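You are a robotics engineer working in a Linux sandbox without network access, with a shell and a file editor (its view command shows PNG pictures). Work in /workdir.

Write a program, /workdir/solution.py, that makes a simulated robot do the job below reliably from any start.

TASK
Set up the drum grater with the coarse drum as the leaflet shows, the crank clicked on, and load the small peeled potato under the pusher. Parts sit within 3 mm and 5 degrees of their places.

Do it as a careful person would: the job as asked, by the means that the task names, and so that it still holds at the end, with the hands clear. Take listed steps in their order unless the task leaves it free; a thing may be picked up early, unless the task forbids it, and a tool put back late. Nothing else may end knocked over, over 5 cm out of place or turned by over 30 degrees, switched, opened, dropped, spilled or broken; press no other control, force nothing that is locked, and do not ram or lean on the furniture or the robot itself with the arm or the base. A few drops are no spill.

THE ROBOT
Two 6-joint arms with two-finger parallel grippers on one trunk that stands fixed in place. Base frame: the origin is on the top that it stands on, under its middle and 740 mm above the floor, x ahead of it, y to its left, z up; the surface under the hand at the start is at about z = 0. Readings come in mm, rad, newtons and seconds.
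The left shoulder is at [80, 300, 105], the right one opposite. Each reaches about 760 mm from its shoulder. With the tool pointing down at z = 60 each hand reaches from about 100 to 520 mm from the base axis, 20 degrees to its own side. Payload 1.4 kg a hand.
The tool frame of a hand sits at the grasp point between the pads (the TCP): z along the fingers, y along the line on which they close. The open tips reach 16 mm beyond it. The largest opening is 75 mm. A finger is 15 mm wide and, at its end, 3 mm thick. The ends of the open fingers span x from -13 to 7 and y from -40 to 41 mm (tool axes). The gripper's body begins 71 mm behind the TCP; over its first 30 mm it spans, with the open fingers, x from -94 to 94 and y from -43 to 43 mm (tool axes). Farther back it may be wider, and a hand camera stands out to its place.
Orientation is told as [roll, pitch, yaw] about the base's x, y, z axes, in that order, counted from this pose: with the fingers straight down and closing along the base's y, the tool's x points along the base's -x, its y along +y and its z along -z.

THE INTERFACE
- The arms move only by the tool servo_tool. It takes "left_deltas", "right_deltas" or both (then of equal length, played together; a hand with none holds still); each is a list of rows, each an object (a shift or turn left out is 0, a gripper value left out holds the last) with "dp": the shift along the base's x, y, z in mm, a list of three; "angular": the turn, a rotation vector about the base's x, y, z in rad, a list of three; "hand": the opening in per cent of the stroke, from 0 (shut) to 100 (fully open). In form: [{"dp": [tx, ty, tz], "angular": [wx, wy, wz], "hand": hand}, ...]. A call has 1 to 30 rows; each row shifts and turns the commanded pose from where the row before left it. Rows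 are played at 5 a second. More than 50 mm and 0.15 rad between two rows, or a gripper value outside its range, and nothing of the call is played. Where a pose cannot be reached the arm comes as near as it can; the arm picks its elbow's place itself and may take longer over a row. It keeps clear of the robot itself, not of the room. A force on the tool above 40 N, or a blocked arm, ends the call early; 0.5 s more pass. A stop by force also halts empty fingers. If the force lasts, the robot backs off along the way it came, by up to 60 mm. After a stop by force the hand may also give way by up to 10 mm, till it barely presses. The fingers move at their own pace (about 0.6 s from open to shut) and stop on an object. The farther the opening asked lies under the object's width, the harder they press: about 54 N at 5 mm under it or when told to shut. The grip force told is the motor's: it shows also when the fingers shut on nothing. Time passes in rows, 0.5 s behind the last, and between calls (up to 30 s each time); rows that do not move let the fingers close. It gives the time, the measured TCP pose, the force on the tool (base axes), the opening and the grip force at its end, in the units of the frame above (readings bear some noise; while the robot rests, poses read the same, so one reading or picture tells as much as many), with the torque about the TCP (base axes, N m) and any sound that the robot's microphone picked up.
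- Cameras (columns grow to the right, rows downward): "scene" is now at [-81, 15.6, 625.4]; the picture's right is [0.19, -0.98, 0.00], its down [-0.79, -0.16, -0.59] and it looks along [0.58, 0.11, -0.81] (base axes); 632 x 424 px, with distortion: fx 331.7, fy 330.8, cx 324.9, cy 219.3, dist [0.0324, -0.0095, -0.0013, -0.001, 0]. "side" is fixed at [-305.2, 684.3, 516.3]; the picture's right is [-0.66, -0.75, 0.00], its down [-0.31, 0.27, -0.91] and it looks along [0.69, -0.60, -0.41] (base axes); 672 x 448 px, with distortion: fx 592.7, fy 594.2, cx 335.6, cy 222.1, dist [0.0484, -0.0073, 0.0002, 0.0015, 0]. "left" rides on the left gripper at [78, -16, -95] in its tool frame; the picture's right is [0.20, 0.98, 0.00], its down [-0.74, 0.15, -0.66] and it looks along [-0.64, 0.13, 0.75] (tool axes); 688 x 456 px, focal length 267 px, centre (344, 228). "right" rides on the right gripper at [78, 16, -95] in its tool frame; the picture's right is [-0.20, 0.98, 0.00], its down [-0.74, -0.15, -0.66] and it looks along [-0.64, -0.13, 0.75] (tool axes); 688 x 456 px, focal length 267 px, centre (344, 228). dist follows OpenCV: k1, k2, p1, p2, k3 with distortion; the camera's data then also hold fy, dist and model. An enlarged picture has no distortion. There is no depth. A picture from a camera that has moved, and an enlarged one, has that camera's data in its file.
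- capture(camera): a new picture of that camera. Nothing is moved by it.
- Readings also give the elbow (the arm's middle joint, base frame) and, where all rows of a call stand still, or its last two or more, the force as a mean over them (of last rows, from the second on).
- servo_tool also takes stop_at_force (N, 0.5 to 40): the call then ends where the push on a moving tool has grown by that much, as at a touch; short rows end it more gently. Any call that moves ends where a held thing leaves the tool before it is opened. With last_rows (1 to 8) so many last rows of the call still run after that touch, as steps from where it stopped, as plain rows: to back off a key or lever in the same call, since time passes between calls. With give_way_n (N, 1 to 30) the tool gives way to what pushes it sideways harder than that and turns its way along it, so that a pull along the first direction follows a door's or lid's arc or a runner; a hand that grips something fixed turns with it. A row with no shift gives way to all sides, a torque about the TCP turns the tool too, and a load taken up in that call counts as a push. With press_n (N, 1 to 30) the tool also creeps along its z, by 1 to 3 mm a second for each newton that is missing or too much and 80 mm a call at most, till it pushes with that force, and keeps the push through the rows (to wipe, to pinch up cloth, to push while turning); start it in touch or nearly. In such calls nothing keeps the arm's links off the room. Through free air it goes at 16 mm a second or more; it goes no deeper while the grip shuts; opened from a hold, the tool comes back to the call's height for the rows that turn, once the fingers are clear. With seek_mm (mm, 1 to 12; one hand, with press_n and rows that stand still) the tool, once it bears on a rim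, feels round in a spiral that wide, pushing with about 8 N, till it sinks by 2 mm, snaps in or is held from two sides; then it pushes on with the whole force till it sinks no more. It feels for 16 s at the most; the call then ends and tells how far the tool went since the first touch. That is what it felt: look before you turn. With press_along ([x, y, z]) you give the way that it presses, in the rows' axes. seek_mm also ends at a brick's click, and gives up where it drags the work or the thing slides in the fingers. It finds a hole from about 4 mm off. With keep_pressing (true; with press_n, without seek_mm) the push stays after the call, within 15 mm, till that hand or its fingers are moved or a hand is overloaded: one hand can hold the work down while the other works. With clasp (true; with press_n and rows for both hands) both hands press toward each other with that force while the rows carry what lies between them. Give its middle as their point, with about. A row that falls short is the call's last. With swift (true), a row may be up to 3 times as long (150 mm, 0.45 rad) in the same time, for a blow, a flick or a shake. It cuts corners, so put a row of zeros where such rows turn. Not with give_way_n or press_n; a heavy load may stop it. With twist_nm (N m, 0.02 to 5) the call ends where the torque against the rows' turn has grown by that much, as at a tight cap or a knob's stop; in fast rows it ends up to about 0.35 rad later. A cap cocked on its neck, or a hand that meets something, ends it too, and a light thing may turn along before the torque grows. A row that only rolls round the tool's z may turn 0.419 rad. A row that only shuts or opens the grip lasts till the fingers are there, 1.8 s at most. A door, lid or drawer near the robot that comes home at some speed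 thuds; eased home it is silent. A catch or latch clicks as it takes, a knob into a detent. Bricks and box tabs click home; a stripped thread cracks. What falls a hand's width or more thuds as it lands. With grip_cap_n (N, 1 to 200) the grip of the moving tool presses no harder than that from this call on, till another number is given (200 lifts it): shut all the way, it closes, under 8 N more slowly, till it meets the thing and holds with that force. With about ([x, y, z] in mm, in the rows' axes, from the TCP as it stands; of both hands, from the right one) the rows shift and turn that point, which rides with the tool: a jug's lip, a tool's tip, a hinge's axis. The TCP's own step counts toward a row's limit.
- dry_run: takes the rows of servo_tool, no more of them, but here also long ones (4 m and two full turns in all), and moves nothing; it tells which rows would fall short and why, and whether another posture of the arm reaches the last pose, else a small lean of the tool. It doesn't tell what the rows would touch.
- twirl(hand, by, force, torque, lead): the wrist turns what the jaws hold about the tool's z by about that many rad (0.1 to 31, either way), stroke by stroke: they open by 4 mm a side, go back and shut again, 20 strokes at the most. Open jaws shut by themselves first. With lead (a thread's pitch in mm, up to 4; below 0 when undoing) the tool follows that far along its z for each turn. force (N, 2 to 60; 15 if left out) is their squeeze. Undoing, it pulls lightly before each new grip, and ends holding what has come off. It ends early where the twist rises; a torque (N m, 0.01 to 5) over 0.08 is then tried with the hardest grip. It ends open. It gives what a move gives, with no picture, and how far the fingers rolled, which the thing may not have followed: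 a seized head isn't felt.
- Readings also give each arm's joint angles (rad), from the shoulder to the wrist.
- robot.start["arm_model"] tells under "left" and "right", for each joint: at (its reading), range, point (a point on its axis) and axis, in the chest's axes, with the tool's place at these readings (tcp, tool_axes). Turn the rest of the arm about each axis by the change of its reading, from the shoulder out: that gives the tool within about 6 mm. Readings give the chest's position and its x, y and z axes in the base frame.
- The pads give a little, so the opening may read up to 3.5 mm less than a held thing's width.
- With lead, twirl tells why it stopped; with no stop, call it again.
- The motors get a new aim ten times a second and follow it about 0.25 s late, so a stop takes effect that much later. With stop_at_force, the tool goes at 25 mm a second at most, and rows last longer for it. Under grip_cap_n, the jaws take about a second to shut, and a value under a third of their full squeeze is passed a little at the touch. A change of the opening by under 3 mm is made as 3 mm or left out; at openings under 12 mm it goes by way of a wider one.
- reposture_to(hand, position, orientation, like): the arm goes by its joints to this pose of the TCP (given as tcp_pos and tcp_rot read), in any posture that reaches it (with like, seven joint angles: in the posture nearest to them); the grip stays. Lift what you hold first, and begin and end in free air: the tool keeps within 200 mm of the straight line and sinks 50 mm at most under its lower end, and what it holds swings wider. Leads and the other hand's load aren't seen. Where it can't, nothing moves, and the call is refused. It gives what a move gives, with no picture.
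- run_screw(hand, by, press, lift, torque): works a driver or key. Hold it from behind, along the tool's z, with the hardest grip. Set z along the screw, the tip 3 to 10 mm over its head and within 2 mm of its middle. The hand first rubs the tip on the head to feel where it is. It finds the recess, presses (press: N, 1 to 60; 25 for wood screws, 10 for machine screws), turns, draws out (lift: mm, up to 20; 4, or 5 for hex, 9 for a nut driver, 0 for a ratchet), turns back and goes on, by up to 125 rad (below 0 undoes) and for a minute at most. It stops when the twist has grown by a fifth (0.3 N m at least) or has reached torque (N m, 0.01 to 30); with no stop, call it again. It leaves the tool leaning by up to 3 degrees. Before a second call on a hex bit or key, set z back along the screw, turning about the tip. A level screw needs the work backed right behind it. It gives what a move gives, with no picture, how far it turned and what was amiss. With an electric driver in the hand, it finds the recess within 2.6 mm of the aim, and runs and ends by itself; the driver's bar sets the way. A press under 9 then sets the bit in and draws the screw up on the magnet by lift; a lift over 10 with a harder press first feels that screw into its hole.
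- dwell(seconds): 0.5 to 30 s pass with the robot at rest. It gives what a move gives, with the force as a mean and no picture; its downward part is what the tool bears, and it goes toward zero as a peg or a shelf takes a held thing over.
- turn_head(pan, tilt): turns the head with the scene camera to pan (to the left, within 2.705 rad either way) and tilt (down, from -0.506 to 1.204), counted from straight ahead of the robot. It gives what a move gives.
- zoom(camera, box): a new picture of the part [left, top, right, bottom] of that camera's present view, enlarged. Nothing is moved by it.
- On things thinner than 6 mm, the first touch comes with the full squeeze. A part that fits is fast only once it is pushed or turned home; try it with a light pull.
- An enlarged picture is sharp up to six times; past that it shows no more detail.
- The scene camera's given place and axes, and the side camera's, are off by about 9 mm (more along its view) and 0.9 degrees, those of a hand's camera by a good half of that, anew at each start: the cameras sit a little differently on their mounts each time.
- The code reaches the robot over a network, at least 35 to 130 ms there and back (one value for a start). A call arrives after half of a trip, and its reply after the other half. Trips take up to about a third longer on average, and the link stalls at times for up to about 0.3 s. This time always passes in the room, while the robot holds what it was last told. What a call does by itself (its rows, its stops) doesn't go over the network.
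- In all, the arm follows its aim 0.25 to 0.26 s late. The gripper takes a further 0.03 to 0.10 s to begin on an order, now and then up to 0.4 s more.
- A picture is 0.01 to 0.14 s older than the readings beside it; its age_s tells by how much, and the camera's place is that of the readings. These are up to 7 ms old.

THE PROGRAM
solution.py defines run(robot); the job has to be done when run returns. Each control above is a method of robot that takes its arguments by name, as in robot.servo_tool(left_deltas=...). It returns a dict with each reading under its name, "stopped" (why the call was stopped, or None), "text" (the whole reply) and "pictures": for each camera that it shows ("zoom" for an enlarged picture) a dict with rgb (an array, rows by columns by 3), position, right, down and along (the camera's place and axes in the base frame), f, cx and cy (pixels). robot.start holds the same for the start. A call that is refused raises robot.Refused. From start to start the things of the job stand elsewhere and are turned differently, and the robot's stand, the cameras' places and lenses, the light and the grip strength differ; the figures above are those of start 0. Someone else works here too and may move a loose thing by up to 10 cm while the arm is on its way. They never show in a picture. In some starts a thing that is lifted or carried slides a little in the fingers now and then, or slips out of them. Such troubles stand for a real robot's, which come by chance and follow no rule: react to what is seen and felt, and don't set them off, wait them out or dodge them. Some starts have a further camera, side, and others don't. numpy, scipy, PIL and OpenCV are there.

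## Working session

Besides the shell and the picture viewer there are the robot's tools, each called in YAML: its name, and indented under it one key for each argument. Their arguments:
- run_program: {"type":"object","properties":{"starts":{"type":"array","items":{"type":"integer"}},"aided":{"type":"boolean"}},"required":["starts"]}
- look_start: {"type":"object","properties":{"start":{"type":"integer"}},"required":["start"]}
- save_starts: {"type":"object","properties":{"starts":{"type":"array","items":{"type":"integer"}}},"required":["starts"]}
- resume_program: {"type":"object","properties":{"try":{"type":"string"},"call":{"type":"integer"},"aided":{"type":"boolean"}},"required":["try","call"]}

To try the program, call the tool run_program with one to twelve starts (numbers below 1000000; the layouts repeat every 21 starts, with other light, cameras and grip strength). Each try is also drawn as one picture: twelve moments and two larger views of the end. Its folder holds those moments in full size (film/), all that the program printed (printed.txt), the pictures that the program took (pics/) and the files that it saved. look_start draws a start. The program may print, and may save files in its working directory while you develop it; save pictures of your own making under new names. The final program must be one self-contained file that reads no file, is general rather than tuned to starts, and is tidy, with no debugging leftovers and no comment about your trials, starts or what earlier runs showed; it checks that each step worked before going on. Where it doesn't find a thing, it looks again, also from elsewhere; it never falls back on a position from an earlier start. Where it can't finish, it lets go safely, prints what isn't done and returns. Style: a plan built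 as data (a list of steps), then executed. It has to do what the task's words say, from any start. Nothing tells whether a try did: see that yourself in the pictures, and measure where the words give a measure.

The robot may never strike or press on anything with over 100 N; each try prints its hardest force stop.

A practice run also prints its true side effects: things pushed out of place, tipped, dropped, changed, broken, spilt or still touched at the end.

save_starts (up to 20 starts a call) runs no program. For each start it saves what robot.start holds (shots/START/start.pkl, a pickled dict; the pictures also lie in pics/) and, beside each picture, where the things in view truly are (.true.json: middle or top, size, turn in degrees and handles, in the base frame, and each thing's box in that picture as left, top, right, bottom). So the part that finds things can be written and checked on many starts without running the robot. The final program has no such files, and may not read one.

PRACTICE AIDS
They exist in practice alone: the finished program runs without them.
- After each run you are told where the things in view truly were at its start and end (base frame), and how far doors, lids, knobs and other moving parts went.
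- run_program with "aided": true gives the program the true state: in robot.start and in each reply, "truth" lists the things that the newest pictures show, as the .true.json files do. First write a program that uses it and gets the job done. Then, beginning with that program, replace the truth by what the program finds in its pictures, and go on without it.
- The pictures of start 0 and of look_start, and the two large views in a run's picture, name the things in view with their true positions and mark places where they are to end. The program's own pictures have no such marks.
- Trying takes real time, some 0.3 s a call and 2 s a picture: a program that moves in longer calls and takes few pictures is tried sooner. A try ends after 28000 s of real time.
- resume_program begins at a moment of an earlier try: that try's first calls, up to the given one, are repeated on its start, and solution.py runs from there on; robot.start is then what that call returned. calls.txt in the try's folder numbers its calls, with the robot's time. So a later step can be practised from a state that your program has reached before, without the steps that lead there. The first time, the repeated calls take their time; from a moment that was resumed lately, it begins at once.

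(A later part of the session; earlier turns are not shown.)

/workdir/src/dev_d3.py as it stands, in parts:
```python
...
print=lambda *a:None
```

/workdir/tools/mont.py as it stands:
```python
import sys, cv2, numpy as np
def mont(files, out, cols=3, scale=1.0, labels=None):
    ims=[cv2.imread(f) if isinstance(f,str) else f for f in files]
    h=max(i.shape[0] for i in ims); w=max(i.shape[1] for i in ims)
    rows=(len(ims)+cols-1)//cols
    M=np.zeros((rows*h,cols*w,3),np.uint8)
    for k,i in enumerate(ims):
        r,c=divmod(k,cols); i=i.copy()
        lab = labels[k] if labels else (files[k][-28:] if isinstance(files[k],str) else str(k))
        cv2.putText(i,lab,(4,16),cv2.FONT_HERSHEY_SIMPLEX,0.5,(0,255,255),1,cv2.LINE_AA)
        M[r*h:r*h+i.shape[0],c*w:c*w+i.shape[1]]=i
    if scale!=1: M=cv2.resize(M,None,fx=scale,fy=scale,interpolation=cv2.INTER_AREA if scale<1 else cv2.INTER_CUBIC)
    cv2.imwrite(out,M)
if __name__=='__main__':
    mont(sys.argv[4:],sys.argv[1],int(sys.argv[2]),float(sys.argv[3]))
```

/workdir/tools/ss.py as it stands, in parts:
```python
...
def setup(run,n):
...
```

```bash
cd /workdir; cp -r src view/src_ctx13; cat src/e_fit.py | sed -n 1,204p; cat src/dev_log.py | sed -n 1,106p
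```

```text
def slack(mm, degrees):
    """How far a pose may be off: standard deviations along and about three axes."""
    return np.diag(np.concatenate([np.broadcast_to(mm, 3), np.broadcast_to(degrees, 3) * DEG]))


def level_slack(mm, degrees):
    return slack((mm, mm, 0), (0, 0, degrees))


def match_template(maps, layers, pixels, weights, low, span):
    """Sums the maps under a set of points for every shift from low to low + span."""
    total = np.zeros(span[::-1], np.float32)
    height, width = maps[0].shape
    for layer, (x, y), weight in zip(layers, (np.rint(pixels).astype(int) + low).tolist(), weights):
        x0, y0, x1, y1 = max(x, 0), max(y, 0), min(x + span[0], width), min(y + span[1], height)
        if x0 < x1 and y0 < y1:
            total[y0 - y:y1 - y, x0 - x:x1 - x] += weight * maps[layer][y0:y1, x0:x1]
    return total


def template(trace, shrink):
    """Points to match for a trace: (index in the trace, layer, offset in pixels, weight)."""
    index = np.arange(len(trace))
    direction = np.arctan2(trace.normal[:, 1], trace.normal[:, 0]) / math.pi * DIRECTIONS
    tinted = index[trace.outline & (trace.colour != COLOURS.index('steel'))][::2]
    return (np.concatenate([index, tinted]),
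            np.concatenate([np.rint(direction).astype(int) % DIRECTIONS, DIRECTIONS + trace.colour[tinted]]),
            np.concatenate([0 * trace.normal, -(1.5 + shrink) * trace.normal[tinted]]),
            np.concatenate([np.full(len(index), 1 / len(index)), np.full(len(tinted), 0.4 / max(len(tinted), 1))]))


class Fit:
    """Moves frames, each within its slack, till the things' lines lie on the pictures' edges."""

    def __init__(self, slacks, scenery):
        self.scenery, self.free, count = scenery, {}, 0
        for f, S in slacks.items():
            S = S[:, np.abs(S).sum(0) > 0]
            self.free[f] = f.local, S, slice(count, count + S.shape[1])
            count += S.shape[1]
        self.u, self.information = np.zeros(count), np.eye(count)
        self.pairs, self.support = [], {}

    def set(self, u):
        self.u = u
        for f, (start, S, part) in self.free.items():
            f.local = nudged(start, S @ u[part])

    def motion(self, points, thing, observer):
        """How points on a thing move against an observer, by the unknowns."""
        out = np.zeros((len(points), 3, len(self.u)))
        for sign, lineage in ((1, thing.lineage()), (-1, observer.lineage())):
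            for f in lineage:
                if f in self.free:
                    _, S, part = self.free[f]
                    R = f.parent.T[:3, :3] if f.parent else np.eye(3)
                    swing = np.cross((R @ S[3:]).T, (points - f.T[:3, 3])[:, None])
                    out[:, :, part] += sign * (R @ S[:3] + swing.transpose(0, 2, 1))
        return out

    def flow(self, trace):
        """How a trace's pixels move by the unknowns."""
        camera = trace.view.camera
        points = apply(trace.thing.T, trace.own)
        local = apply(inv(camera.T), points)
        moves = camera.T[:3, :3].T @ self.motion(points, trace.thing, camera)
        return trace.scale[:, None, None] * (moves[:, :2] - (local[:, :2] / local[:, 2:])[..., None] * moves[:, 2:])

    def scan(self, trace, most=3):
        """The best few coarse matches of a trace within what is still unknown."""
        root = np.linalg.cholesky(np.linalg.inv(self.information))
        flow = self.flow(trace) @ root
        drift = flow.mean(0)
        spread = drift @ drift.T + np.eye(2)
        to_shift = drift.T @ np.linalg.inv(spread)
        bend = ((flow - drift) @ (np.eye(len(self.u)) - to_shift @ drift)).reshape(-1, len(self.u))
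        _, size, modes = np.linalg.svd(bend, full_matrices=False)
        size, modes = size[:4] / math.sqrt(len(trace)), modes[:4]
        window = np.minimum(3 * np.sqrt(np.diag(spread)), 260)
        if window.max() < 5 and size[0] < 1.5:
            return [self.u]
        shrink = int(np.clip(max(window.max() / 28, size[0] / 2.5), 1, max(1, np.ptp(trace.pixels, axis=0).max() / 36)))
        step = 1.3 * shrink / np.maximum(size, 1e-3)
        while np.prod(2 * np.floor(2.6 / step) + 1) > 140:
            step *= 1.15
        reach = np.ceil(window / shrink).astype(int)
        shifts = shrink * np.stack(np.meshgrid(*(np.arange(-r, r + 1) for r in reach)), -1)
        far = np.einsum('...i,ij,...j', shifts, np.linalg.inv(spread), shifts)
        index, layers, offsets, weights = template(trace, shrink)
        found = []
        for amounts in itertools.product(*(np.arange(-(2.6 // s), 2.6 // s + 1) * s for s in step)):
            if np.linalg.norm(amounts) < 3:
                v = modes.T @ amounts
                pixels = ((trace.pixels + flow @ v)[index] + offsets + 0.5) / shrink - 0.5
                score = match_template(trace.view.search_maps(shrink), layers, pixels, weights, -reach, 2 * reach + 1)
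                score = score - 0.008 * (far + v @ v)
                for _ in range(2):
                    at = np.unravel_index(score.argmax(), score.shape)
                    found.append((score[at], v + to_shift @ shifts[at]))
                    score = np.where(np.abs(shifts - shifts[at]).max(-1) < 3 * shrink, -1, score)
        chosen = []
        for _, v in sorted(found, key=lambda item: -item[0]):
            if all(np.sqrt(((flow @ (v - w)) ** 2).sum(1).mean()) > 2.5 * shrink for w in chosen):
                chosen.append(v)
                if len(chosen) == most:
                    break
        return [self.u + root @ v for v in chosen]

    def polish(self, pairs, mean, information, spreads, count=300):
        """Settles on the nearest edges; gives the information after it and each pair's support.

        Each match has two more unknowns of its own: the thing may show a little swollen or scaled.
        """
        known, size = len(self.u), len(self.u) + 2 * len(pairs)
        prior, support = np.eye(size), dict.fromkeys(pairs, 0.0)
        prior[:known, :known] = information
        for spread in spreads:
            terms = []
            for k, (view, thing) in enumerate(pairs):
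                trace = Trace(view, thing, self.scenery, count)
                if len(trace) >= 8:
                    trace.find_edges(int(2.5 * spread + 2))
                    rough = ROUGHNESS.get(thing.name, 0.1) * trace.scale
                    rows = np.zeros((len(trace), size))
                    rows[:, :known] = np.einsum('ni,nij->nj', trace.normal, self.flow(trace))
                    rows[:, known + 2 * k] = trace.outline * np.hypot(0.3, rough)
                    rows[:, known + 2 * k + 1] = 0.003 * (trace.normal * (trace.pixels - trace.pixels.mean(0))).sum(1)
                    terms.append((trace, rows, rough, min(1, 40 / len(trace)) / (0.3 ** 2 + rough ** 2)))
            step, away = np.zeros(size), np.append(mean - self.u, np.zeros(size - known))
            for width in spread * np.array([1, 1, 1, 0.8, 0.8, 0.65, 0.65]):
                total, pull = prior.copy(), prior @ (away - step)
                for trace, rows, rough, worth in terms:
                    miss, sure = trace.weigh(rows @ step, np.maximum(width, rough)[:, None])
                    weighted = rows.T * (sure * worth / max(1, width))
                    total += weighted @ rows
                    pull += weighted @ miss
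                step = step + np.linalg.solve(total, pull)
            self.set(self.u + step[:known])
            for trace, rows, rough, _ in terms:
                miss = (trace.offsets - (rows @ step)[:, None]) / np.maximum(0.9, 0.2 * trace.scale + rough)[:, None]
                support[trace.view, trace.thing] = float((trace.good * np.exp(-0.5 * miss ** 2)).max(1).mean())
        return np.linalg.inv(np.linalg.inv(total)[:known, :known]), support

    def lock(self, view, thing, needed=0.3):
        """Finds a thing in a view, and keeps the match if enough of its lines are there."""
        trace = Trace(view, thing, self.scenery, 110)
        if len(trace) < 14:
            return False
        mean, results = self.u, []
        for start in self.scan(trace):
            self.set(start)
            information, support = self.polish([(view, thing)], mean, self.information, (4, 2, 1.2), 200)
            off = self.u - mean
            results.append((support[view, thing] - 0.004 * off @ self.information @ off, self.u, information))
        score, u, information = max(results, key=lambda result: result[0])
        self.support[view, thing] = score
        self.set(u if score >= needed else mean)
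        if score >= needed:
            self.information = information
            self.pairs.append((view, thing))
        return score >= needed

    def finish(self):
        """Settles all matches together."""
        count = len(self.u)
        self.information, support = self.polish(self.pairs, np.zeros(count), np.eye(count), (1.6, 1.0), 500)
        self.support.update(support)


def match(slacks, scenery, views, things, around):
    """Fits frames to views of things, and of those around them; in another order if the first leaves doubt.

    slacks holds one or more choices of slack for each frame; a later one is tried where an earlier one fails.
    Gives the best fit, and the pairs of a view and a thing that it should have matched.
    """
    def rank(thing, level):
        return level > 0 and thing not in things, -thing.shape.radius

    shares = {}
    for view, thing in itertools.product(views, [*things, *around]):
        trace = Trace(view, thing, scenery, 110)
        if len(trace) >= 14 and (len(trace) > 0.3 * trace.unhidden or trace.share > 0.2):
            shares[view, thing] = math.sqrt(trace.share) * (1 if thing in things else 0.3)
    wanted, results = [pair for pair in shares if pair[1] in things], []
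    ranked = sorted(views, key=lambda view: -sum(shares.get((view, thing), 0) for thing in things))
    for level, choice in enumerate(slacks):
        for first in ranked:
            order = sorted(ranked, key=lambda view: view is not first)
            fit = Fit(choice, scenery)
            for pair in itertools.product(order, sorted([*things, *around], key=lambda t: rank(t, level))):
                if pair in shares:
                    fit.lock(*pair, 0.45 if pair not in wanted else 0.22 if pair[1].name in ROUGHNESS else 0.33)
            fit.finish()
            worth = sum(fit.support[pair] * shares[pair] for pair in fit.pairs) - 0.003 * fit.u @ fit.u - 0.05 * level
            least = min([fit.support.get(pair, 0) for pair in wanted], default=1) * (fit.u @ fit.u < 45)
            results.append((worth, least, fit.u, fit))
            fit.set(0 * fit.u)
            if least > 0.58:
                break
        _, least, u, fit = max(results, key=lambda result: result[0])
        if least > 0.45:
            break
    fit.set(u)
    return fit, wanted
import time, traceback, pickle
class Talk:
    def __init__(s,robot): s.r=robot; s.start=robot.start; s.Refused=robot.Refused; s.n=0; s.truth={t['name']:t for t in robot.start.get('truth',[])}; s.t=0
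    def __getattr__(s,name):
        def f(**k):
            r=getattr(s.r,name)(**k); s.n+=1; s.t=r.get('time_s',s.t)
            odd=[l for l in r['text'].split('\n') if l and not l.startswith(('time_s','left_','right_','chest','head pan','truth')) and 'joints allow' not in l]
            if odd and name not in('capture','zoom'): LOG.append('<<%d %s>>'%(s.n,' | '.join(odd)[:300]))
            for t in r.get('truth',[]): s.truth[t['name']]=t
            return r
        return f
FILE=open('log.txt','w'); T0=time.time(); TALK=[None]; DEPTH=[0]; COUNT=[0]; LAST=[None]; SEEK=[None]
def flush():
    if LOG: FILE.write('  '*DEPTH[0]+'. '+' '.join(map(str,LOG))+'\n'); LOG.clear(); FILE.flush()
def say(*a):
    flush(); FILE.write('  '*DEPTH[0]+'[%d %.0fs %.0fr] '%(TALK[0].n,TALK[0].t,time.time()-T0)+' '.join(map(str,a))+'\n'); FILE.flush()
def brief(x):
    if isinstance(x,Arm): return x.side
    if isinstance(x,Frame): return x.name
    if isinstance(x,Grip): return 'grip(%s w%d back%d)'%(np.round(x.point),x.width,x.back)
    if isinstance(x,(str,int,float)): return str(x)
    return ''
def traced(cls,name):
    f=getattr(cls,name)
    def g(self,*a,**k):
        say(name,*map(brief,a)); DEPTH[0]+=1
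        try: return f(self,*a,**k)
        except Trouble as e:
            if not hasattr(e,'told'): say('TROUBLE',e)
            e.told=1; raise
        except Exception as e:
            if not hasattr(e,'told'): say('CRASH',traceback.format_exc())
            e.told=1; raise
        finally: flush(); DEPTH[0]-=1
    setattr(cls,name,g)
for n in 'take_stock look_about pick put_down set_aside withdraw hand_over peek insert bear_on push set_base fit push_home let_go slide_on_crank click_crank hang_crank'.split():
    if hasattr(Job,n): traced(Job,n)
def draw(view,things,scenery,tag):
    im=np.clip(view.rgb,0,255).astype(np.uint8)[...,::-1].copy()
    for t,ok in things:
        for p in Trace(view,t,scenery,260).pixels: cv2.circle(im,tuple(np.rint(p*16).astype(int).tolist()),10,(255,0,255) if ok else (0,255,255),-1,cv2.LINE_AA,4)
    cv2.imwrite('v%03d_%s.jpg'%(COUNT[0],tag),im,[cv2.IMWRITE_JPEG_QUALITY,88])
_match=match
def match(slacks,scenery,views,things,around):
    frames=list(slacks[0])
    allf=list(dict.fromkeys([g for f in [*frames,*scenery,*(v.camera for v in views)] for g in f.lineage()])); ix=allf.index
    def sh(f):
        if f.shape is None: return None
        if isinstance(f.shape,Balls): return ('balls',f.shape.centres,f.shape.radii)
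        if f.name.endswith('hand'): return ('hand',f.name.split()[0],round(2*np.abs(f.shape.solids[5].corners[:,1]).min()))
        return ('shape',[k for k,v in SHAPES.items() if v is f.shape][0])
    pickle.dump(dict(frames=[(f.name,f.local,f.slack,ix(f.parent) if f.parent else None,sh(f)) for f in allf],free=[{ix(f):S for f,S in c.items()} for c in slacks],scenery=list(map(ix,scenery)),
        things=list(map(ix,things)),around=list(map(ix,around)),truth=dict(TALK[0].truth),
        views=[(ix(v.camera),v.f,v.middle+0.5,v.white,cv2.imencode('.jpg',v.rgb,[cv2.IMWRITE_JPEG_QUALITY,97,cv2.IMWRITE_JPEG_SAMPLING_FACTOR,cv2.IMWRITE_JPEG_SAMPLING_FACTOR_444])[1]) for v in views]),open('look%03d.pkl'%COUNT[0],'wb'))
    r=_match(slacks,scenery,views,things,around); LAST[0]=r[0]; return r
def dump(self):
    pickle.dump(dict(call=TALK[0].n,things=[(t.name,t.T,t.parent and t.parent.name) for t in self.things],arms={a.side:(a.q,a.opening,a.camera.T,a.offset) for a in self.arms},head=self.head.T,head_slack=self.head.slack,cradles={k:v.T for k,v in self.cradles.items()}),open('state%03d.pkl'%COUNT[0],'wb'))
_look=Sight.look
def look(self,things,cameras,around=(),wide=False):
    COUNT[0]+=1; before={f:f.T for f in [*things,*cameras]}
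    views=[]; cu=self.close_up
    def close_up(c,t):
        v=cu(c,t)
        if v: views.append(v)
        return v
    self.close_up=close_up
    err=None
    try: _look(self,things,cameras,around,wide)
    except Trouble as e: err=e
    finally: del self.close_up
    fit=LAST[0]
    out=[]
    for v in views:
        draw(v,[(t,(v,t) in fit.pairs) for t in [*things,*around]],self.scenery(),v.camera.name)
        out.append(v.camera.name[0]+':'+','.join('%s%d'%(t.name[:3],100*s) for (w,t),s in fit.support.items() if w is v))
    c=cameras[-1]
    moved=['%s %.1f/%.1f'%(t.name[:3],np.linalg.norm(apply(inv(before[c])@before[t],t.shape.centre)-apply(inv(c.T)@t.T,t.shape.centre)),gap(inv(before[c])@before[t],inv(c.T)@t.T)[1]/DEG) for t in things[:2]]
    say('look',COUNT[0],*out,'|',*moved)
    dump(self)
    if err: raise err
    return fit
Sight.look=look
_survey=Sight.survey
def survey(self):
    r=_survey(self); COUNT[0]+=1; draw(self.view,[(t,1) for t in self.things],self.scenery(),'survey'); dump(self)
    say('survey',COUNT[0],'missing',self.missing(),*['%s%s'%(t.name[:3],('<%.1f %.1f>'%miss(t)) if on_seat(t) else str(np.round(t.centre).astype(int).tolist()).replace(' ','')) for t in self.things if t.name not in FLAT[:2]])
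    return r
Sight.survey=survey
_pan=Sight.panorama
def panorama(self,camera,size):
    v=_pan(self,camera,size); SEEK[0]=v if camera is not self.head else None
    return v
Sight.panorama=panorama
_seek=Sight.seek
def seek(self,camera):
    COUNT[0]+=1; _seek(self,camera); draw(SEEK[0],[(t,1) for t in self.things],self.scenery(),'seek'); dump(self); say('seek',COUNT[0],camera.name,'missing',self.missing())
Sight.seek=seek
def restore(job,path):
    st=pickle.load(open(path,'rb')); S=job.sight
    S.view=S.panorama(S.head,3); S.head.local=st['head']; S.head.slack=st.get('head_slack',slack(1.5,0.15))
    S.things=[Frame(n,T,SHAPES[n]) for n,T,p in st['things']]
    for t,(n,T,p) in zip(S.things,st['things']):
        if p: t.attach(S[p],T)
        loosen(t,level_slack(1,0.5) if n in FLAT else slack(1,1))
    for n,T in st.get('cradles',{}).items(): S.cradles[n]=Frame('cradle',T,CRADLES[n])
    job.__dict__.update(st.get('job',{}))
```

```bash
cd /workdir; cat src/i_grasp.py; cat src/dev_d3.py; cat tools/t41.py
```

```text
# ----------------------------------------------------------------------------
# Choosing how to hold a part
# ----------------------------------------------------------------------------

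def round_pinches(point, axis, width, depths, step=30):
    return [(point, T[:3, :3] @ np.roll(axis, 1), width, depths) for T in spins(axis, step, 180)]


def skewed(point, across, width, axes, degrees):
    """Pinches that are some degrees off the faces; the part comes square as the fingers shut."""
    return [(point, rot(a * DEG * axis) @ across, width, (9.5,)) for axis in axes for a in (-degrees, degrees)]


# Where a part can be pinched: the point, the line of closing, the width, and how far toward the tips it lies.
PINCHES = {
    'base': [(at(45, 0, 66), X, 49.4, (-4,)), (at(45, 0, 66), Y, 47.4, (-4,))],
    'bowl': [(at(48, 0, 36), unit((1, 0, -0.14)), 2, (0,))],
    'housing': [(at(z=z), across, width, (-4, 3)) for z in (110, 125, 140) for across, width in ((X, 58), (Y, 54))]
    + [(at(x, 0, 62), Y, 63.4, (0,)) for x in (-22, 0, 22)],
    'pin': [(at(9), Y, 18, (4, 7, 9.5)), (at(6), Y, 18, (9.5,)), (at(52), Y, 7.1, (9.5,)), (at(60), Y, 7.1, (9.5,))],
    'drum': [(at(4), Y, 59, (1, 5)), (at(45), Y, 52.6, (3,))],
    'crank': round_pinches(KNOB, X, 21.8, (5, 9), 15) + [(at(20.7, 0, -26), X, 5.3, (7,))],
    'potato': [(at(), rot(a * DEG * X) @ Y, 42.5, (6, 8)) for a in (-14, -7, 0, 7, 14)],
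    'pusher': round_pinches(at(z=69), Z, 29.6, (0, 4), 15)
    + [(at(z=26), X, 49.2, (2,)), (at(z=26), Y, 45.4, (2,))],
}
# More such places, good only for getting a part out of a tight corner.
ODD_PINCHES = {
    'bowl': skewed(at(48, 0, 40), X, 5, [Y, Z], 15),
    'housing': [pinch for z, across, width in ((16, X, 54), (16, Y, 52), (112, Y, 58), (140, Y, 58), (140, X, 62))
                for pinch in skewed(at(z=z), across, width, [np.cross(across, Z), Z], 15)]
    + [pinch for x in (-30, 28) for pinch in skewed(at(x, 0, 62), Y, 66, [X, Z], 15)]
    + [(at(z=z), across, width, (5, 9.5)) for z, across, width in ((12, X, 50), (12, Y, 48), (112, X, 58), (145, X, 58))],
    'pin': [(at(x), Y, 7.1, (9.5, 11, 12.3)) for x in (26, 32, 44, 56, 68)]
    + [pinch for x, width in ((8, 21.5), (36, 11), (62, 11)) for a in (18, 36)
       for pinch in skewed(at(x), Y, width, [Z], a)],
    'drum': [(at(96), Y, 11.6, (7,))] + [pinch for x in (22, 68) for pinch in skewed(at(x), Y, 56, [Z], 15)],
    'crank': round_pinches(at(10), X, 22, (9,), 15) + round_pinches(KNOB + 8 * X, X, 21.8, (9,), 15)
    + [(at(12), X, 23.8, (9,)), (at(37, 0, -52), X, 37.9, (9,))] + [(at(20.7, 0, z), X, 5.3, (9,)) for z in (-20, -33)],
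    'potato': round_pinches(at(), X, 43, (9,), 15),
    'pusher': round_pinches(at(z=56), Z, 17.6, (9,), 15) + [(at(z=12), X, 49.2, (9,)), (at(z=12), Y, 45.4, (9,))],
}
# The directions that may point up when a part is set down.
STEADY = {'bowl': [Z], 'housing': [Z, X], 'pin': [Z], 'drum': [X], 'crank': [Y, -Y], 'potato': [Z],
          'pusher': [Z]}
SPARE = {'bowl': 26, 'base': 26, 'pin': 20, 'crank': 14}    # how much wider than the part the fingers open
# Where the fingertips push a part home, and their opening.
PUSHES = {'pin': (at(), 0), 'drum': (at(), 49), 'crank': (at(24), 0), 'housing': (at(z=156), 47),
          'pusher': (at(z=74), 0)}
LIFT, STAND_OFF = 45.0, 18.0
HANDOVER, REGRASP = 3.0, 14.0    # what it costs to pass a part to the other hand, and to set it down on the way
# A hand's pose in a part's frame, with how far behind it the hand is well clear of the part.
Grip = collections.namedtuple('Grip', 'local point width opening back cost')


def hand_gap(side, opening, G, shape):
    """How clear a hand at G stays of a shape."""
    points = np.concatenate(hand_skin(side, opening))
    return min(shape.height_over(apply(G, points), 12).min(),
               hand_shape(side, opening).height_over(apply(inv(G), shape.skin(6)), 12).min())


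@functools.lru_cache(maxsize=None)
def grips(name, side, with_odd=False):
    """The ways in which a hand can close on a part, as poses in the part's frame."""
    shape, found = SHAPES[name], []
    for point, across, width, depths in PINCHES[name] + ODD_PINCHES.get(name, []) * with_odd:
        opening = int(min(STROKE, width + SPARE.get(name, 14 if with_odd else 20)))
        first = unit(np.cross(across, (0.6, 0.8, 0) if across[2] ** 2 > 0.5 else Z))
        for T, sign, depth in itertools.product(spins(across, 10), (1, -1), depths):
            G = frame(point, T[:3, :3] @ first, sign * across) @ pose(at(1.5 - 0.3 * depth, 0, -depth))
            if hand_gap(side, int(width + 3), G, shape) > -0.6 and all(
                    hand_gap(side, opening, G @ pose(-back * Z), shape) > 4 for back in (-3, 20, 40)):
                x, y, z = apply(inv(G), shape.skin(6)).T
                nearest = (z + np.maximum(0, -x - 4))[(x < 20) & (np.abs(y) < opening / 2 + 20)].min()
                found.append(Grip(G, point, width, opening, max(48, 34 - nearest), 0.1 * max(depth, 0)))
    return found


@functools.lru_cache(maxsize=None)
def pushes(name, side):
    """The ways in which the fingertips can bear on a part to push it home."""
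    (point, opening), seat = PUSHES[name], SEATS[name]
    way, found = seat.way @ seat.local[:3, :3], []
    straight = frame(at(), way, Y)
    rolls = spins(Z, {'crank': 15, 'housing': 90, 'pusher': 15}.get(name, 360))
    corners = Shape(*finger_solids(opening)).corners
    for roll, ahead, aside in itertools.product(rolls, range(-30, 61, 10), range(-45, 46, 15) if opening == 0 else [0]):
        G = straight @ roll @ turn(-ahead * DEG * Y) @ turn(aside * DEG * X)
        placed = apply(G, corners)
        leading = placed[placed @ way > (placed @ way).max() - 0.5]
        G = shifted(G, point - (leading.min(0) + leading.max(0)) / 2)
        if all(hand_gap(side, opening, shifted(G, -back * way), SHAPES[name]) > 0.6 * back for back in (2, 8)):
            found.append(Grip(G, point, opening, opening, 40, 5 * (1 - G[:3, 2] @ way)))
    return found


def prospects(arm, name, ways, poses, travel, obstacles, strict=1.0):
    """The cost of each way to hold a part at each of its poses, where it also has to travel straight.

    Poses of the hand at which something has just gone wrong cost more.
    """
    batch = 4000 // len(ways) + 1
    if len(poses) > batch:
        return np.vstack([prospects(arm, name, ways, poses[k:k + batch], travel, obstacles, strict)
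                          for k in range(0, len(poses), batch)])
    H = poses[:, None] @ np.array([way.local for way in ways])
    stops = np.array([H, H @ np.array([pose(-way.back * Z) for way in ways]), shifted(H, travel)])
    q, room = inverse(arm.side, stops)
    room = room.min(0)
    lever = poses[:, None, :3, :3] @ np.array([SHAPES[name].centre - way.point for way in ways])[..., None]
    twist = WEIGHTS[name] * np.abs((np.cross(lever[..., 0], Z) * H[..., :3, 1]).sum(-1))
    cost = np.where(room > 0.07 * strict, 0.15 / np.maximum(room, 0.01) + twist / 40, np.inf)
    cost += np.array([way.cost for way in ways])
    failures = sum(np.linalg.norm((H - T) * [60, 60, 60, 1], axis=(-2, -1)) < 45 for T in arm.tried)
    cost += np.where(failures < 3, 5 * failures, np.inf)
    others, shy = [o for o in obstacles if o.name != arm.side + ' foot'], strict * arm.shy
    for opening, width in {(way.opening, way.width) for way in ways}:
        alike = np.array([(way.opening, way.width) == (opening, width) for way in ways])
        fingers, rest = hand_skin(arm.side, int(opening))
        fingers, shut = fingers + Z, finger_skin(int(width)) + Z
        for k, points, least in ((0, rest, 6), (0, fingers, 1.5), (0, shut, 1.5), (0, None, 8), (1, rest, 6),
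                                 (1, fingers, 3), (1, None, 8), (2, rest, 6), (2, None, 8)):
            open_ = np.isfinite(cost) & alike
            if not open_.any():
                break
            if points is None:
                links = link_centres(arm.side, q[k][open_])
                own = own_clearance(apply(stops[k][open_], np.vstack([fingers, rest])), links) - shy - 12 * strict
                clear = np.minimum(clearance(links[:, 1:], others, shy + BERTH, LINK_RADII[1:]), own)
            else:
                clear = clearance(apply(stops[k][open_], points), obstacles, shy)
            tight = 1 / np.maximum(clear, 0.1)
            price = 0.8 * max(least, 3) * tight + (points is rest and not k) * (13 * tight) ** 2
            cost[open_] += np.where(clear > least * strict, price, np.inf)
    return cost


def goals(name, parent_pose):
    """The poses at which a part may be let go on its seat, their costs, and the way back from them."""
    seat = SEATS[name]
    way = parent_pose[:3, :3] @ seat.way
    T = shifted(parent_pose @ seat.local, -seat.short * way)
    back = -(seat.clear - seat.short + STAND_OFF) * way
    if name == 'crank':
        angles = np.arange(-110, 111, 10) * DEG
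        return np.array([T @ turn(a * X) for a in angles]), np.abs(angles), back
    return variants(name, T), np.zeros(len(variants(name, T))), back


def rest_poses(name, spots):
    """The poses in which a part can be set down at these spots, each with some of its variants."""
    return np.array([variants(name, resting(SHAPES[name], up, spot, yaw * DEG))[::3] for spot in spots
                     for up in STEADY[name] for yaw in range(0, 360, 360 if name in ('bowl', 'potato') else 20)])


def crowding(name, poses, obstacles):
    """What it costs to set a part down at these poses, for coming near other things."""
    room = clearance(apply(shifted(poses, 12 * Z), SHAPES[name].skin(20)), obstacles, 0)
    return np.where(room > 0, 2 * np.maximum(0, 8 - room), np.inf)


class Itinerary:
    """How a part can get to its seat: in one hand, from hand to hand, or set down on the way.

    obstacles holds what each arm has to keep clear of, and spots() gives the free places on the table.
    """

    def __init__(self, thing, parent_pose, obstacles, spots, strict):
        self.thing, self.name, self.obstacles, self.spots, self.strict = thing, thing.name, obstacles, spots, strict
        self.goals, self.other = goals(thing.name, parent_pose), dict(itertools.permutations(obstacles))
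        self.ways = {arm: grips(thing.name, arm.side) for arm in obstacles}
        self.last = {arm: self.direct(arm, self.ways[arm], strict) for arm in obstacles}

    def costs(self, arm, ways, poses):
        return prospects(arm, self.name, ways, poses, LIFT * Z, self.obstacles[arm], self.strict)

    def direct(self, arm, ways, strict):
        """The cost of seating the part from each grip; more where the hand's camera would not see the seat."""
        (ends, extra, back), seat = self.goals, SEATS[self.name]
        cameras = np.array([way.local for way in ways]) @ camera_mount(arm.side)
        x, y, z = apply(inv(cameras), [seat.lead + 20 * seat.way @ seat.local[:3, :3]])[:, 0].T
        cost = prospects(arm, self.name, ways, ends, back, self.obstacles[arm], strict) + extra[:, None]
        return cost.min(0) + 3 * ((np.abs(x) > 1.15 * z) | (np.abs(y) > 0.75 * z))

    def offers(self):
        """For each arm, postures in which it can hold a part out, and their costs."""
        turns, found = Rotation.random(450, random_state=1).as_matrix(), {}
        poses = np.array([pose(spot, R) for spot in itertools.product((230, 310, 390), (-130, 0, 130), (210, 310))
                          for R in turns])
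        for arm, obstacles in self.obstacles.items():
            q, room = inverse(arm.side, poses)
            cost = 0.15 / np.maximum(room, 0.01) + poses[:, 2, 3] / 300
            best = np.argsort(cost)[:700]
            best = best[(room[best] > 0.2) & (Space(arm, obstacles).clearance(q[best]) > 36)]
            found[arm] = q[best], cost[best]
        return found

    def takes(self, taker, grip):
        """The grips that a hand can add to the other's, and their costs from there on."""
        turns, last, found = variants(self.name, np.eye(4)), self.last[taker], []
        giver = hand_shape(OTHER[taker.side], grip.opening)
        turns = turns[::len(turns) // 13 + 1]
        for k in np.argsort(last)[:min(50, np.isfinite(last).sum())]:
            way = self.ways[taker][k]
            points = np.vstack([*hand_skin(taker.side, way.opening), finger_skin(way.opening)[::2]])
            poses = inv(grip.local) @ turns @ way.local
            poses = np.array([poses, poses @ pose(-25 * Z), shifted(poses, 25 * Z)])
            apart = giver.height_over(apply(poses, points).reshape(-1, 3), 30).reshape(3, len(turns), -1).min((0, 2))
            found += [(last[k] + 30 / mm, way._replace(local=T @ way.local, point=apply(T, way.point)))
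                      for T, mm in zip(turns, apart) if mm > 5 + 4 * self.strict]
        return sorted(found, key=lambda take: take[0])[:120]

    def handover(self, giver, grip):
        """The cost of passing the part on from this grip, the giver's posture for it, and the taker's grip."""
        taker, best = self.other[giver], (np.inf, None, None)
        takes = self.takes(taker, grip)
        if not takes or not len(self.offers[giver][0]):
            return best
        postures, price = self.offers[giver]
        poses = forward(giver.side, postures) @ inv(grip.local)
        room = inverse(taker.side, poses[:, None] @ np.array([way.local for _, way in takes]))[1]
        sums = HANDOVER + price[:, None] + [cost for cost, _ in takes]
        rough = np.where(room > 0.15, sums + 0.15 / np.maximum(room, 0.01), np.inf)
        for i in np.argsort(rough.min(1))[:40]:
            k = rough[i].argmin()
            if rough[i, k] + 1.5 >= best[0]:
                break
            there = [t for t in self.obstacles[taker] if t not in (giver.hand, giver.links)]
            there += giver.ghost(postures[i], grip.width)
            if clearance(apply(poses[i], self.thing.shape.skin(14)), there[:-2], 0) > 30:
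                cost = prospects(taker, self.name, [takes[k][1]], poses[i, None], at(), there, self.strict)[0, 0]
                best = min(best, (sums[i, k] + cost, postures[i], takes[k][1]), key=lambda choice: choice[0])
        return best

    def rests(self):
        """Poses in which the part can be set down, and the cost from each on, with one more such stop at most."""
        rests, onward = rest_poses(self.name, self.spots()), self.last
        between = {arm: self.costs(arm, ways, rests.reshape(-1, 4, 4)).reshape(*rests.shape[:2], -1)
                   for arm, ways in self.ways.items()}
        price = REGRASP + crowding(self.name, rests[:, 0], set.intersection(*map(set, self.obstacles.values())))
        for _ in range(2):
            after = np.min([(cost + onward[arm]).min((1, 2)) for arm, cost in between.items()], 0) + price
            onward = {arm: np.minimum(self.last[arm], (cost + after[:, None, None]).min((0, 1)))
                      for arm, cost in between.items()}
        return rests.reshape(-1, 4, 4), np.repeat(after, rests.shape[1])

    def by_table(self, arm, ways):
        """The cost of going on by the table from each grip, and the pose at which the part is set down."""
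        poses, after = self.rests
        cost = self.costs(arm, ways, poses) + after[:, None]
        return cost.min(0), poses[cost.argmin(0)]

    def first_grip(self):
        """The cost of the best way, its first arm and grip, and the part's pose turned to suit that grip."""
        starts = variants(self.name, self.thing.T)
        first = {arm: self.costs(arm, ways, starts) for arm, ways in self.ways.items()}
        onward = {arm: last.copy() for arm, last in self.last.items()}

        def least(arm):
            return (first[arm] + onward[arm]).min()

        for arm in first:
            for k in np.argsort(first[arm].min(0))[:24]:
                if first[arm][:, k].min() + HANDOVER + 4 + self.last[self.other[arm]].min() < min(map(least, first)):
                    onward[arm][k] = min(onward[arm][k], self.handover(arm, self.ways[arm][k])[0])
        if min(map(least, first)) > 2 * REGRASP and any(np.isfinite(cost).any() for cost in first.values()):
            onward = {arm: np.minimum(onward[arm], self.by_table(arm, self.ways[arm])[0]) for arm in first}
        arm = min(first, key=least)
        start, k = np.unravel_index((first[arm] + onward[arm]).argmin(), first[arm].shape)
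        LOG.append(np.round((first[arm].min(), first[arm][start, k], onward[arm][k], self.last[arm][k]), 1))  # DEV
        return least(arm), arm, self.ways[arm][k], starts[start]

    def next_leg(self, arm, grip):
        """The cost and kind of the best way on for a held part, with the giver's posture and the grip, or the pose."""
        best = self.direct(arm, [grip], 0.3)[0], 'seat'
        if best[0] > HANDOVER + 4 + self.last[self.other[arm]].min():
            cost, *meeting = self.handover(arm, grip)
            best = min(best, (cost, 'pass', *meeting), key=lambda leg: leg[0])
        if best[0] > 2 * REGRASP:
            costs, poses = self.by_table(arm, [grip])
            best = min(best, (costs[0], 'rest', poses[0]), key=lambda leg: leg[0])
        LOG.append('%s %.1f' % best[1::-1])  # DEV
        return best
# practice harness: the whole job, but each part is let go on its way once or twice
TRUE={'crank':'grater crank','pusher':'potato pusher','pin':'locking pin','drum':'coarse grating drum','housing':'grater housing','bowl':'small steel bowl','potato':'small peeled potato'}
DROPS={'bowl':1,'housing':2,'pin':1,'drum':1,'crank':2,'potato':1,'pusher':2}; RNG=[None]; DROPPED=[None]
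def rng():
    if RNG[0] is None: s=TALK[0].start; RNG[0]=np.random.default_rng(int(abs(s['left_tcp_pos'][0]*1000+s['right_tcp_pos'][2]*10)))
    return RNG[0]
def let_slip(job,arm,P):
    thing=arm.held; DROPS[thing.name]-=1; DROPPED[0]=thing.name
    rows=[dict(r) for r in arm.rows(P,NO_WRENCH)]
    rows[max(0,len(rows)-2)]['hand']=min(100,(arm.opening+25)/0.75)
    for i in range(0,len(rows),30): job.body.note(job.body.robot.servo_tool(**{arm.side+'_deltas':rows[i:i+30]}))
    job.body.note(job.body.robot.servo_tool(**{arm.side+'_deltas':[{'hand':min(100,(arm.opening+30)/0.75)},{},{},{}]}))
    say('DROPPED',thing.name,np.round(thing.centre))
    raise Trouble('dropped')
_leave=Job.leave
def leave(self,arm):
    if arm.held and DROPS.get(arm.held.name) and self.exits.get(arm) and rng().random()<0.25:
        let_slip(self,arm,arm.along_line(self.exits.pop(arm)[0],5,True))
    _leave(self,arm)
Job.leave=leave
_travel=Job.travel
def travel(self,arm,q):
    if arm.held and DROPS.get(arm.held.name):
        path=Space(arm,self.obstacles(arm)).route(arm.q,q) or [arm.q]; left=int(rng().integers(4,22))
        for k,posture in enumerate(path):
            P=arm.along_joints(posture)
            if len(P)<=left and k<len(path)-1: self.body.play({arm:P}); left-=len(P); continue
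            let_slip(self,arm,P[:min(left+2,int(0.8*len(P))+1)])
    _travel(self,arm,q)
Job.travel=travel
_stock=Job.take_stock
def take_stock(self):
    _stock(self); name=DROPPED[0]
    if name and not self.is_on(name):
        t=TALK[0].truth.get(TRUE[name],{}); th=self.sight.get(name)
        say('TRUTH',name,t.get('centre'),t.get('tilt'),'seen',th and np.round(th.centre),'up',th and np.round(th.T[2,:3],2),th and round(th.support,2))
Job.take_stock=take_stock
print=lambda *a:None
# why no grip: python t41.py RUN state part
from t38 import *
run,n,name=sys.argv[1],int(sys.argv[2]),sys.argv[3]
th,fixed,st=load(run,n); get=lambda k:[t for t in th if t.name==k][0]
t=get(name); print(np.round(t.T,2),np.round(t.centre))
for o in th: print(o.name,np.round(o.T[:3,3]),round(yaw_of(o.T)/DEG),end='; ')
print()
for arm in ARMS:
    obs=[o for o in th if o is not t]+fixed
    ways=grips(name,arm.side,True); P=variants(name,t.T)
    H=P[:,None]@np.array([w.local for w in ways])
    stops=np.array([H,H@np.array([pose(-w.back*Z) for w in ways]),shifted(H,LIFT*Z)])
    q,room=inverse(arm.side,stops); ok=room.min(0)>0.02
    print(arm.side,len(ways),'reach',ok.sum())
    rows=[]
    for i,k in zip(*np.nonzero(ok)):
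        w=ways[k]; f,r=hand_skin(arm.side,w.opening); sh=finger_skin(int(w.width))+Z; f=f+Z
        def worst(S,pts):
            v=[(clearance(apply(S,pts),[],0),'table')]+[(clearance(apply(S,pts)+0*Z,[o],0),o.name) for o in obs]
            return min(v,key=lambda a:a[0])
        c=[worst(stops[0,i,k],r),worst(stops[0,i,k],f),worst(stops[0,i,k],sh),worst(stops[1,i,k],r),worst(stops[1,i,k],f),worst(stops[2,i,k],r)]
        rows.append((min(a for a,_ in c),'pt%s w%d z%s y%s x%s room %.2f '%(np.round(w.point),w.width,np.round(H[i,k,:3,2],1),np.round(H[i,k,:3,1],1),np.round(H[i,k,:3,0],1),room[:,i,k].min())+' '.join('%.0f%s'%(a,b[:4]) for a,b in c)))
    for r in sorted(rows,reverse=True)[:14]: print('  ',r[1])
```

```bash
cd /workdir/tools; export OMP_NUM_THREADS=1; cat > t46.py <<'EOF'
# change masks: python t46.py RUN:before:after ...
from ss import *
def tones(view):
    return np.log(cv2.GaussianBlur(cv2.resize(view.rgb,None,fx=1/3,fy=1/3,interpolation=cv2.INTER_AREA).astype(np.float32),(0,0),0.8)+25)
ims=[];lab=[]
for arg in sys.argv[1:]:
    run,a,b=arg.split(':'); S,v0=setup(run,int(a)); t0=tones(v0); del v0; S,v1=setup(run,int(b)); t1=tones(v1)
    d=t1-t0; d-=np.median(d.reshape(-1,3),0); m=np.abs(d).max(-1)
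    print(arg,np.percentile(m,[50,75,90,95,99]).round(3))
    ims+= [cv2.resize(v1.rgb[...,::-1],m.shape[::-1],interpolation=cv2.INTER_AREA), cv2.applyColorMap(np.clip(m*255/0.15,0,255).astype(np.uint8),cv2.COLORMAP_JET)]; lab+=[arg,'']
mont(ims,'/workdir/view/a.jpg',4,0.75,lab)
EOF
python t46.py 039_start1009:22:28 039_start1009:22:33 039_start1014:1:7 039_start1014:1:16 039_start1010:122:130 039_start1010:122:137
```

```text
039_start1009:22:28 [0.003 0.006 0.019 0.048 0.262]
039_start1009:22:33 [0.012 0.036 0.178 0.457 0.887]
039_start1014:1:7 [0.004 0.008 0.023 0.059 0.331]
039_start1014:1:16 [0.005 0.01  0.039 0.117 0.469]
039_start1010:122:130 [0.002 0.003 0.006 0.015 0.139]
039_start1010:122:137 [0.002 0.003 0.008 0.016 0.127]
```

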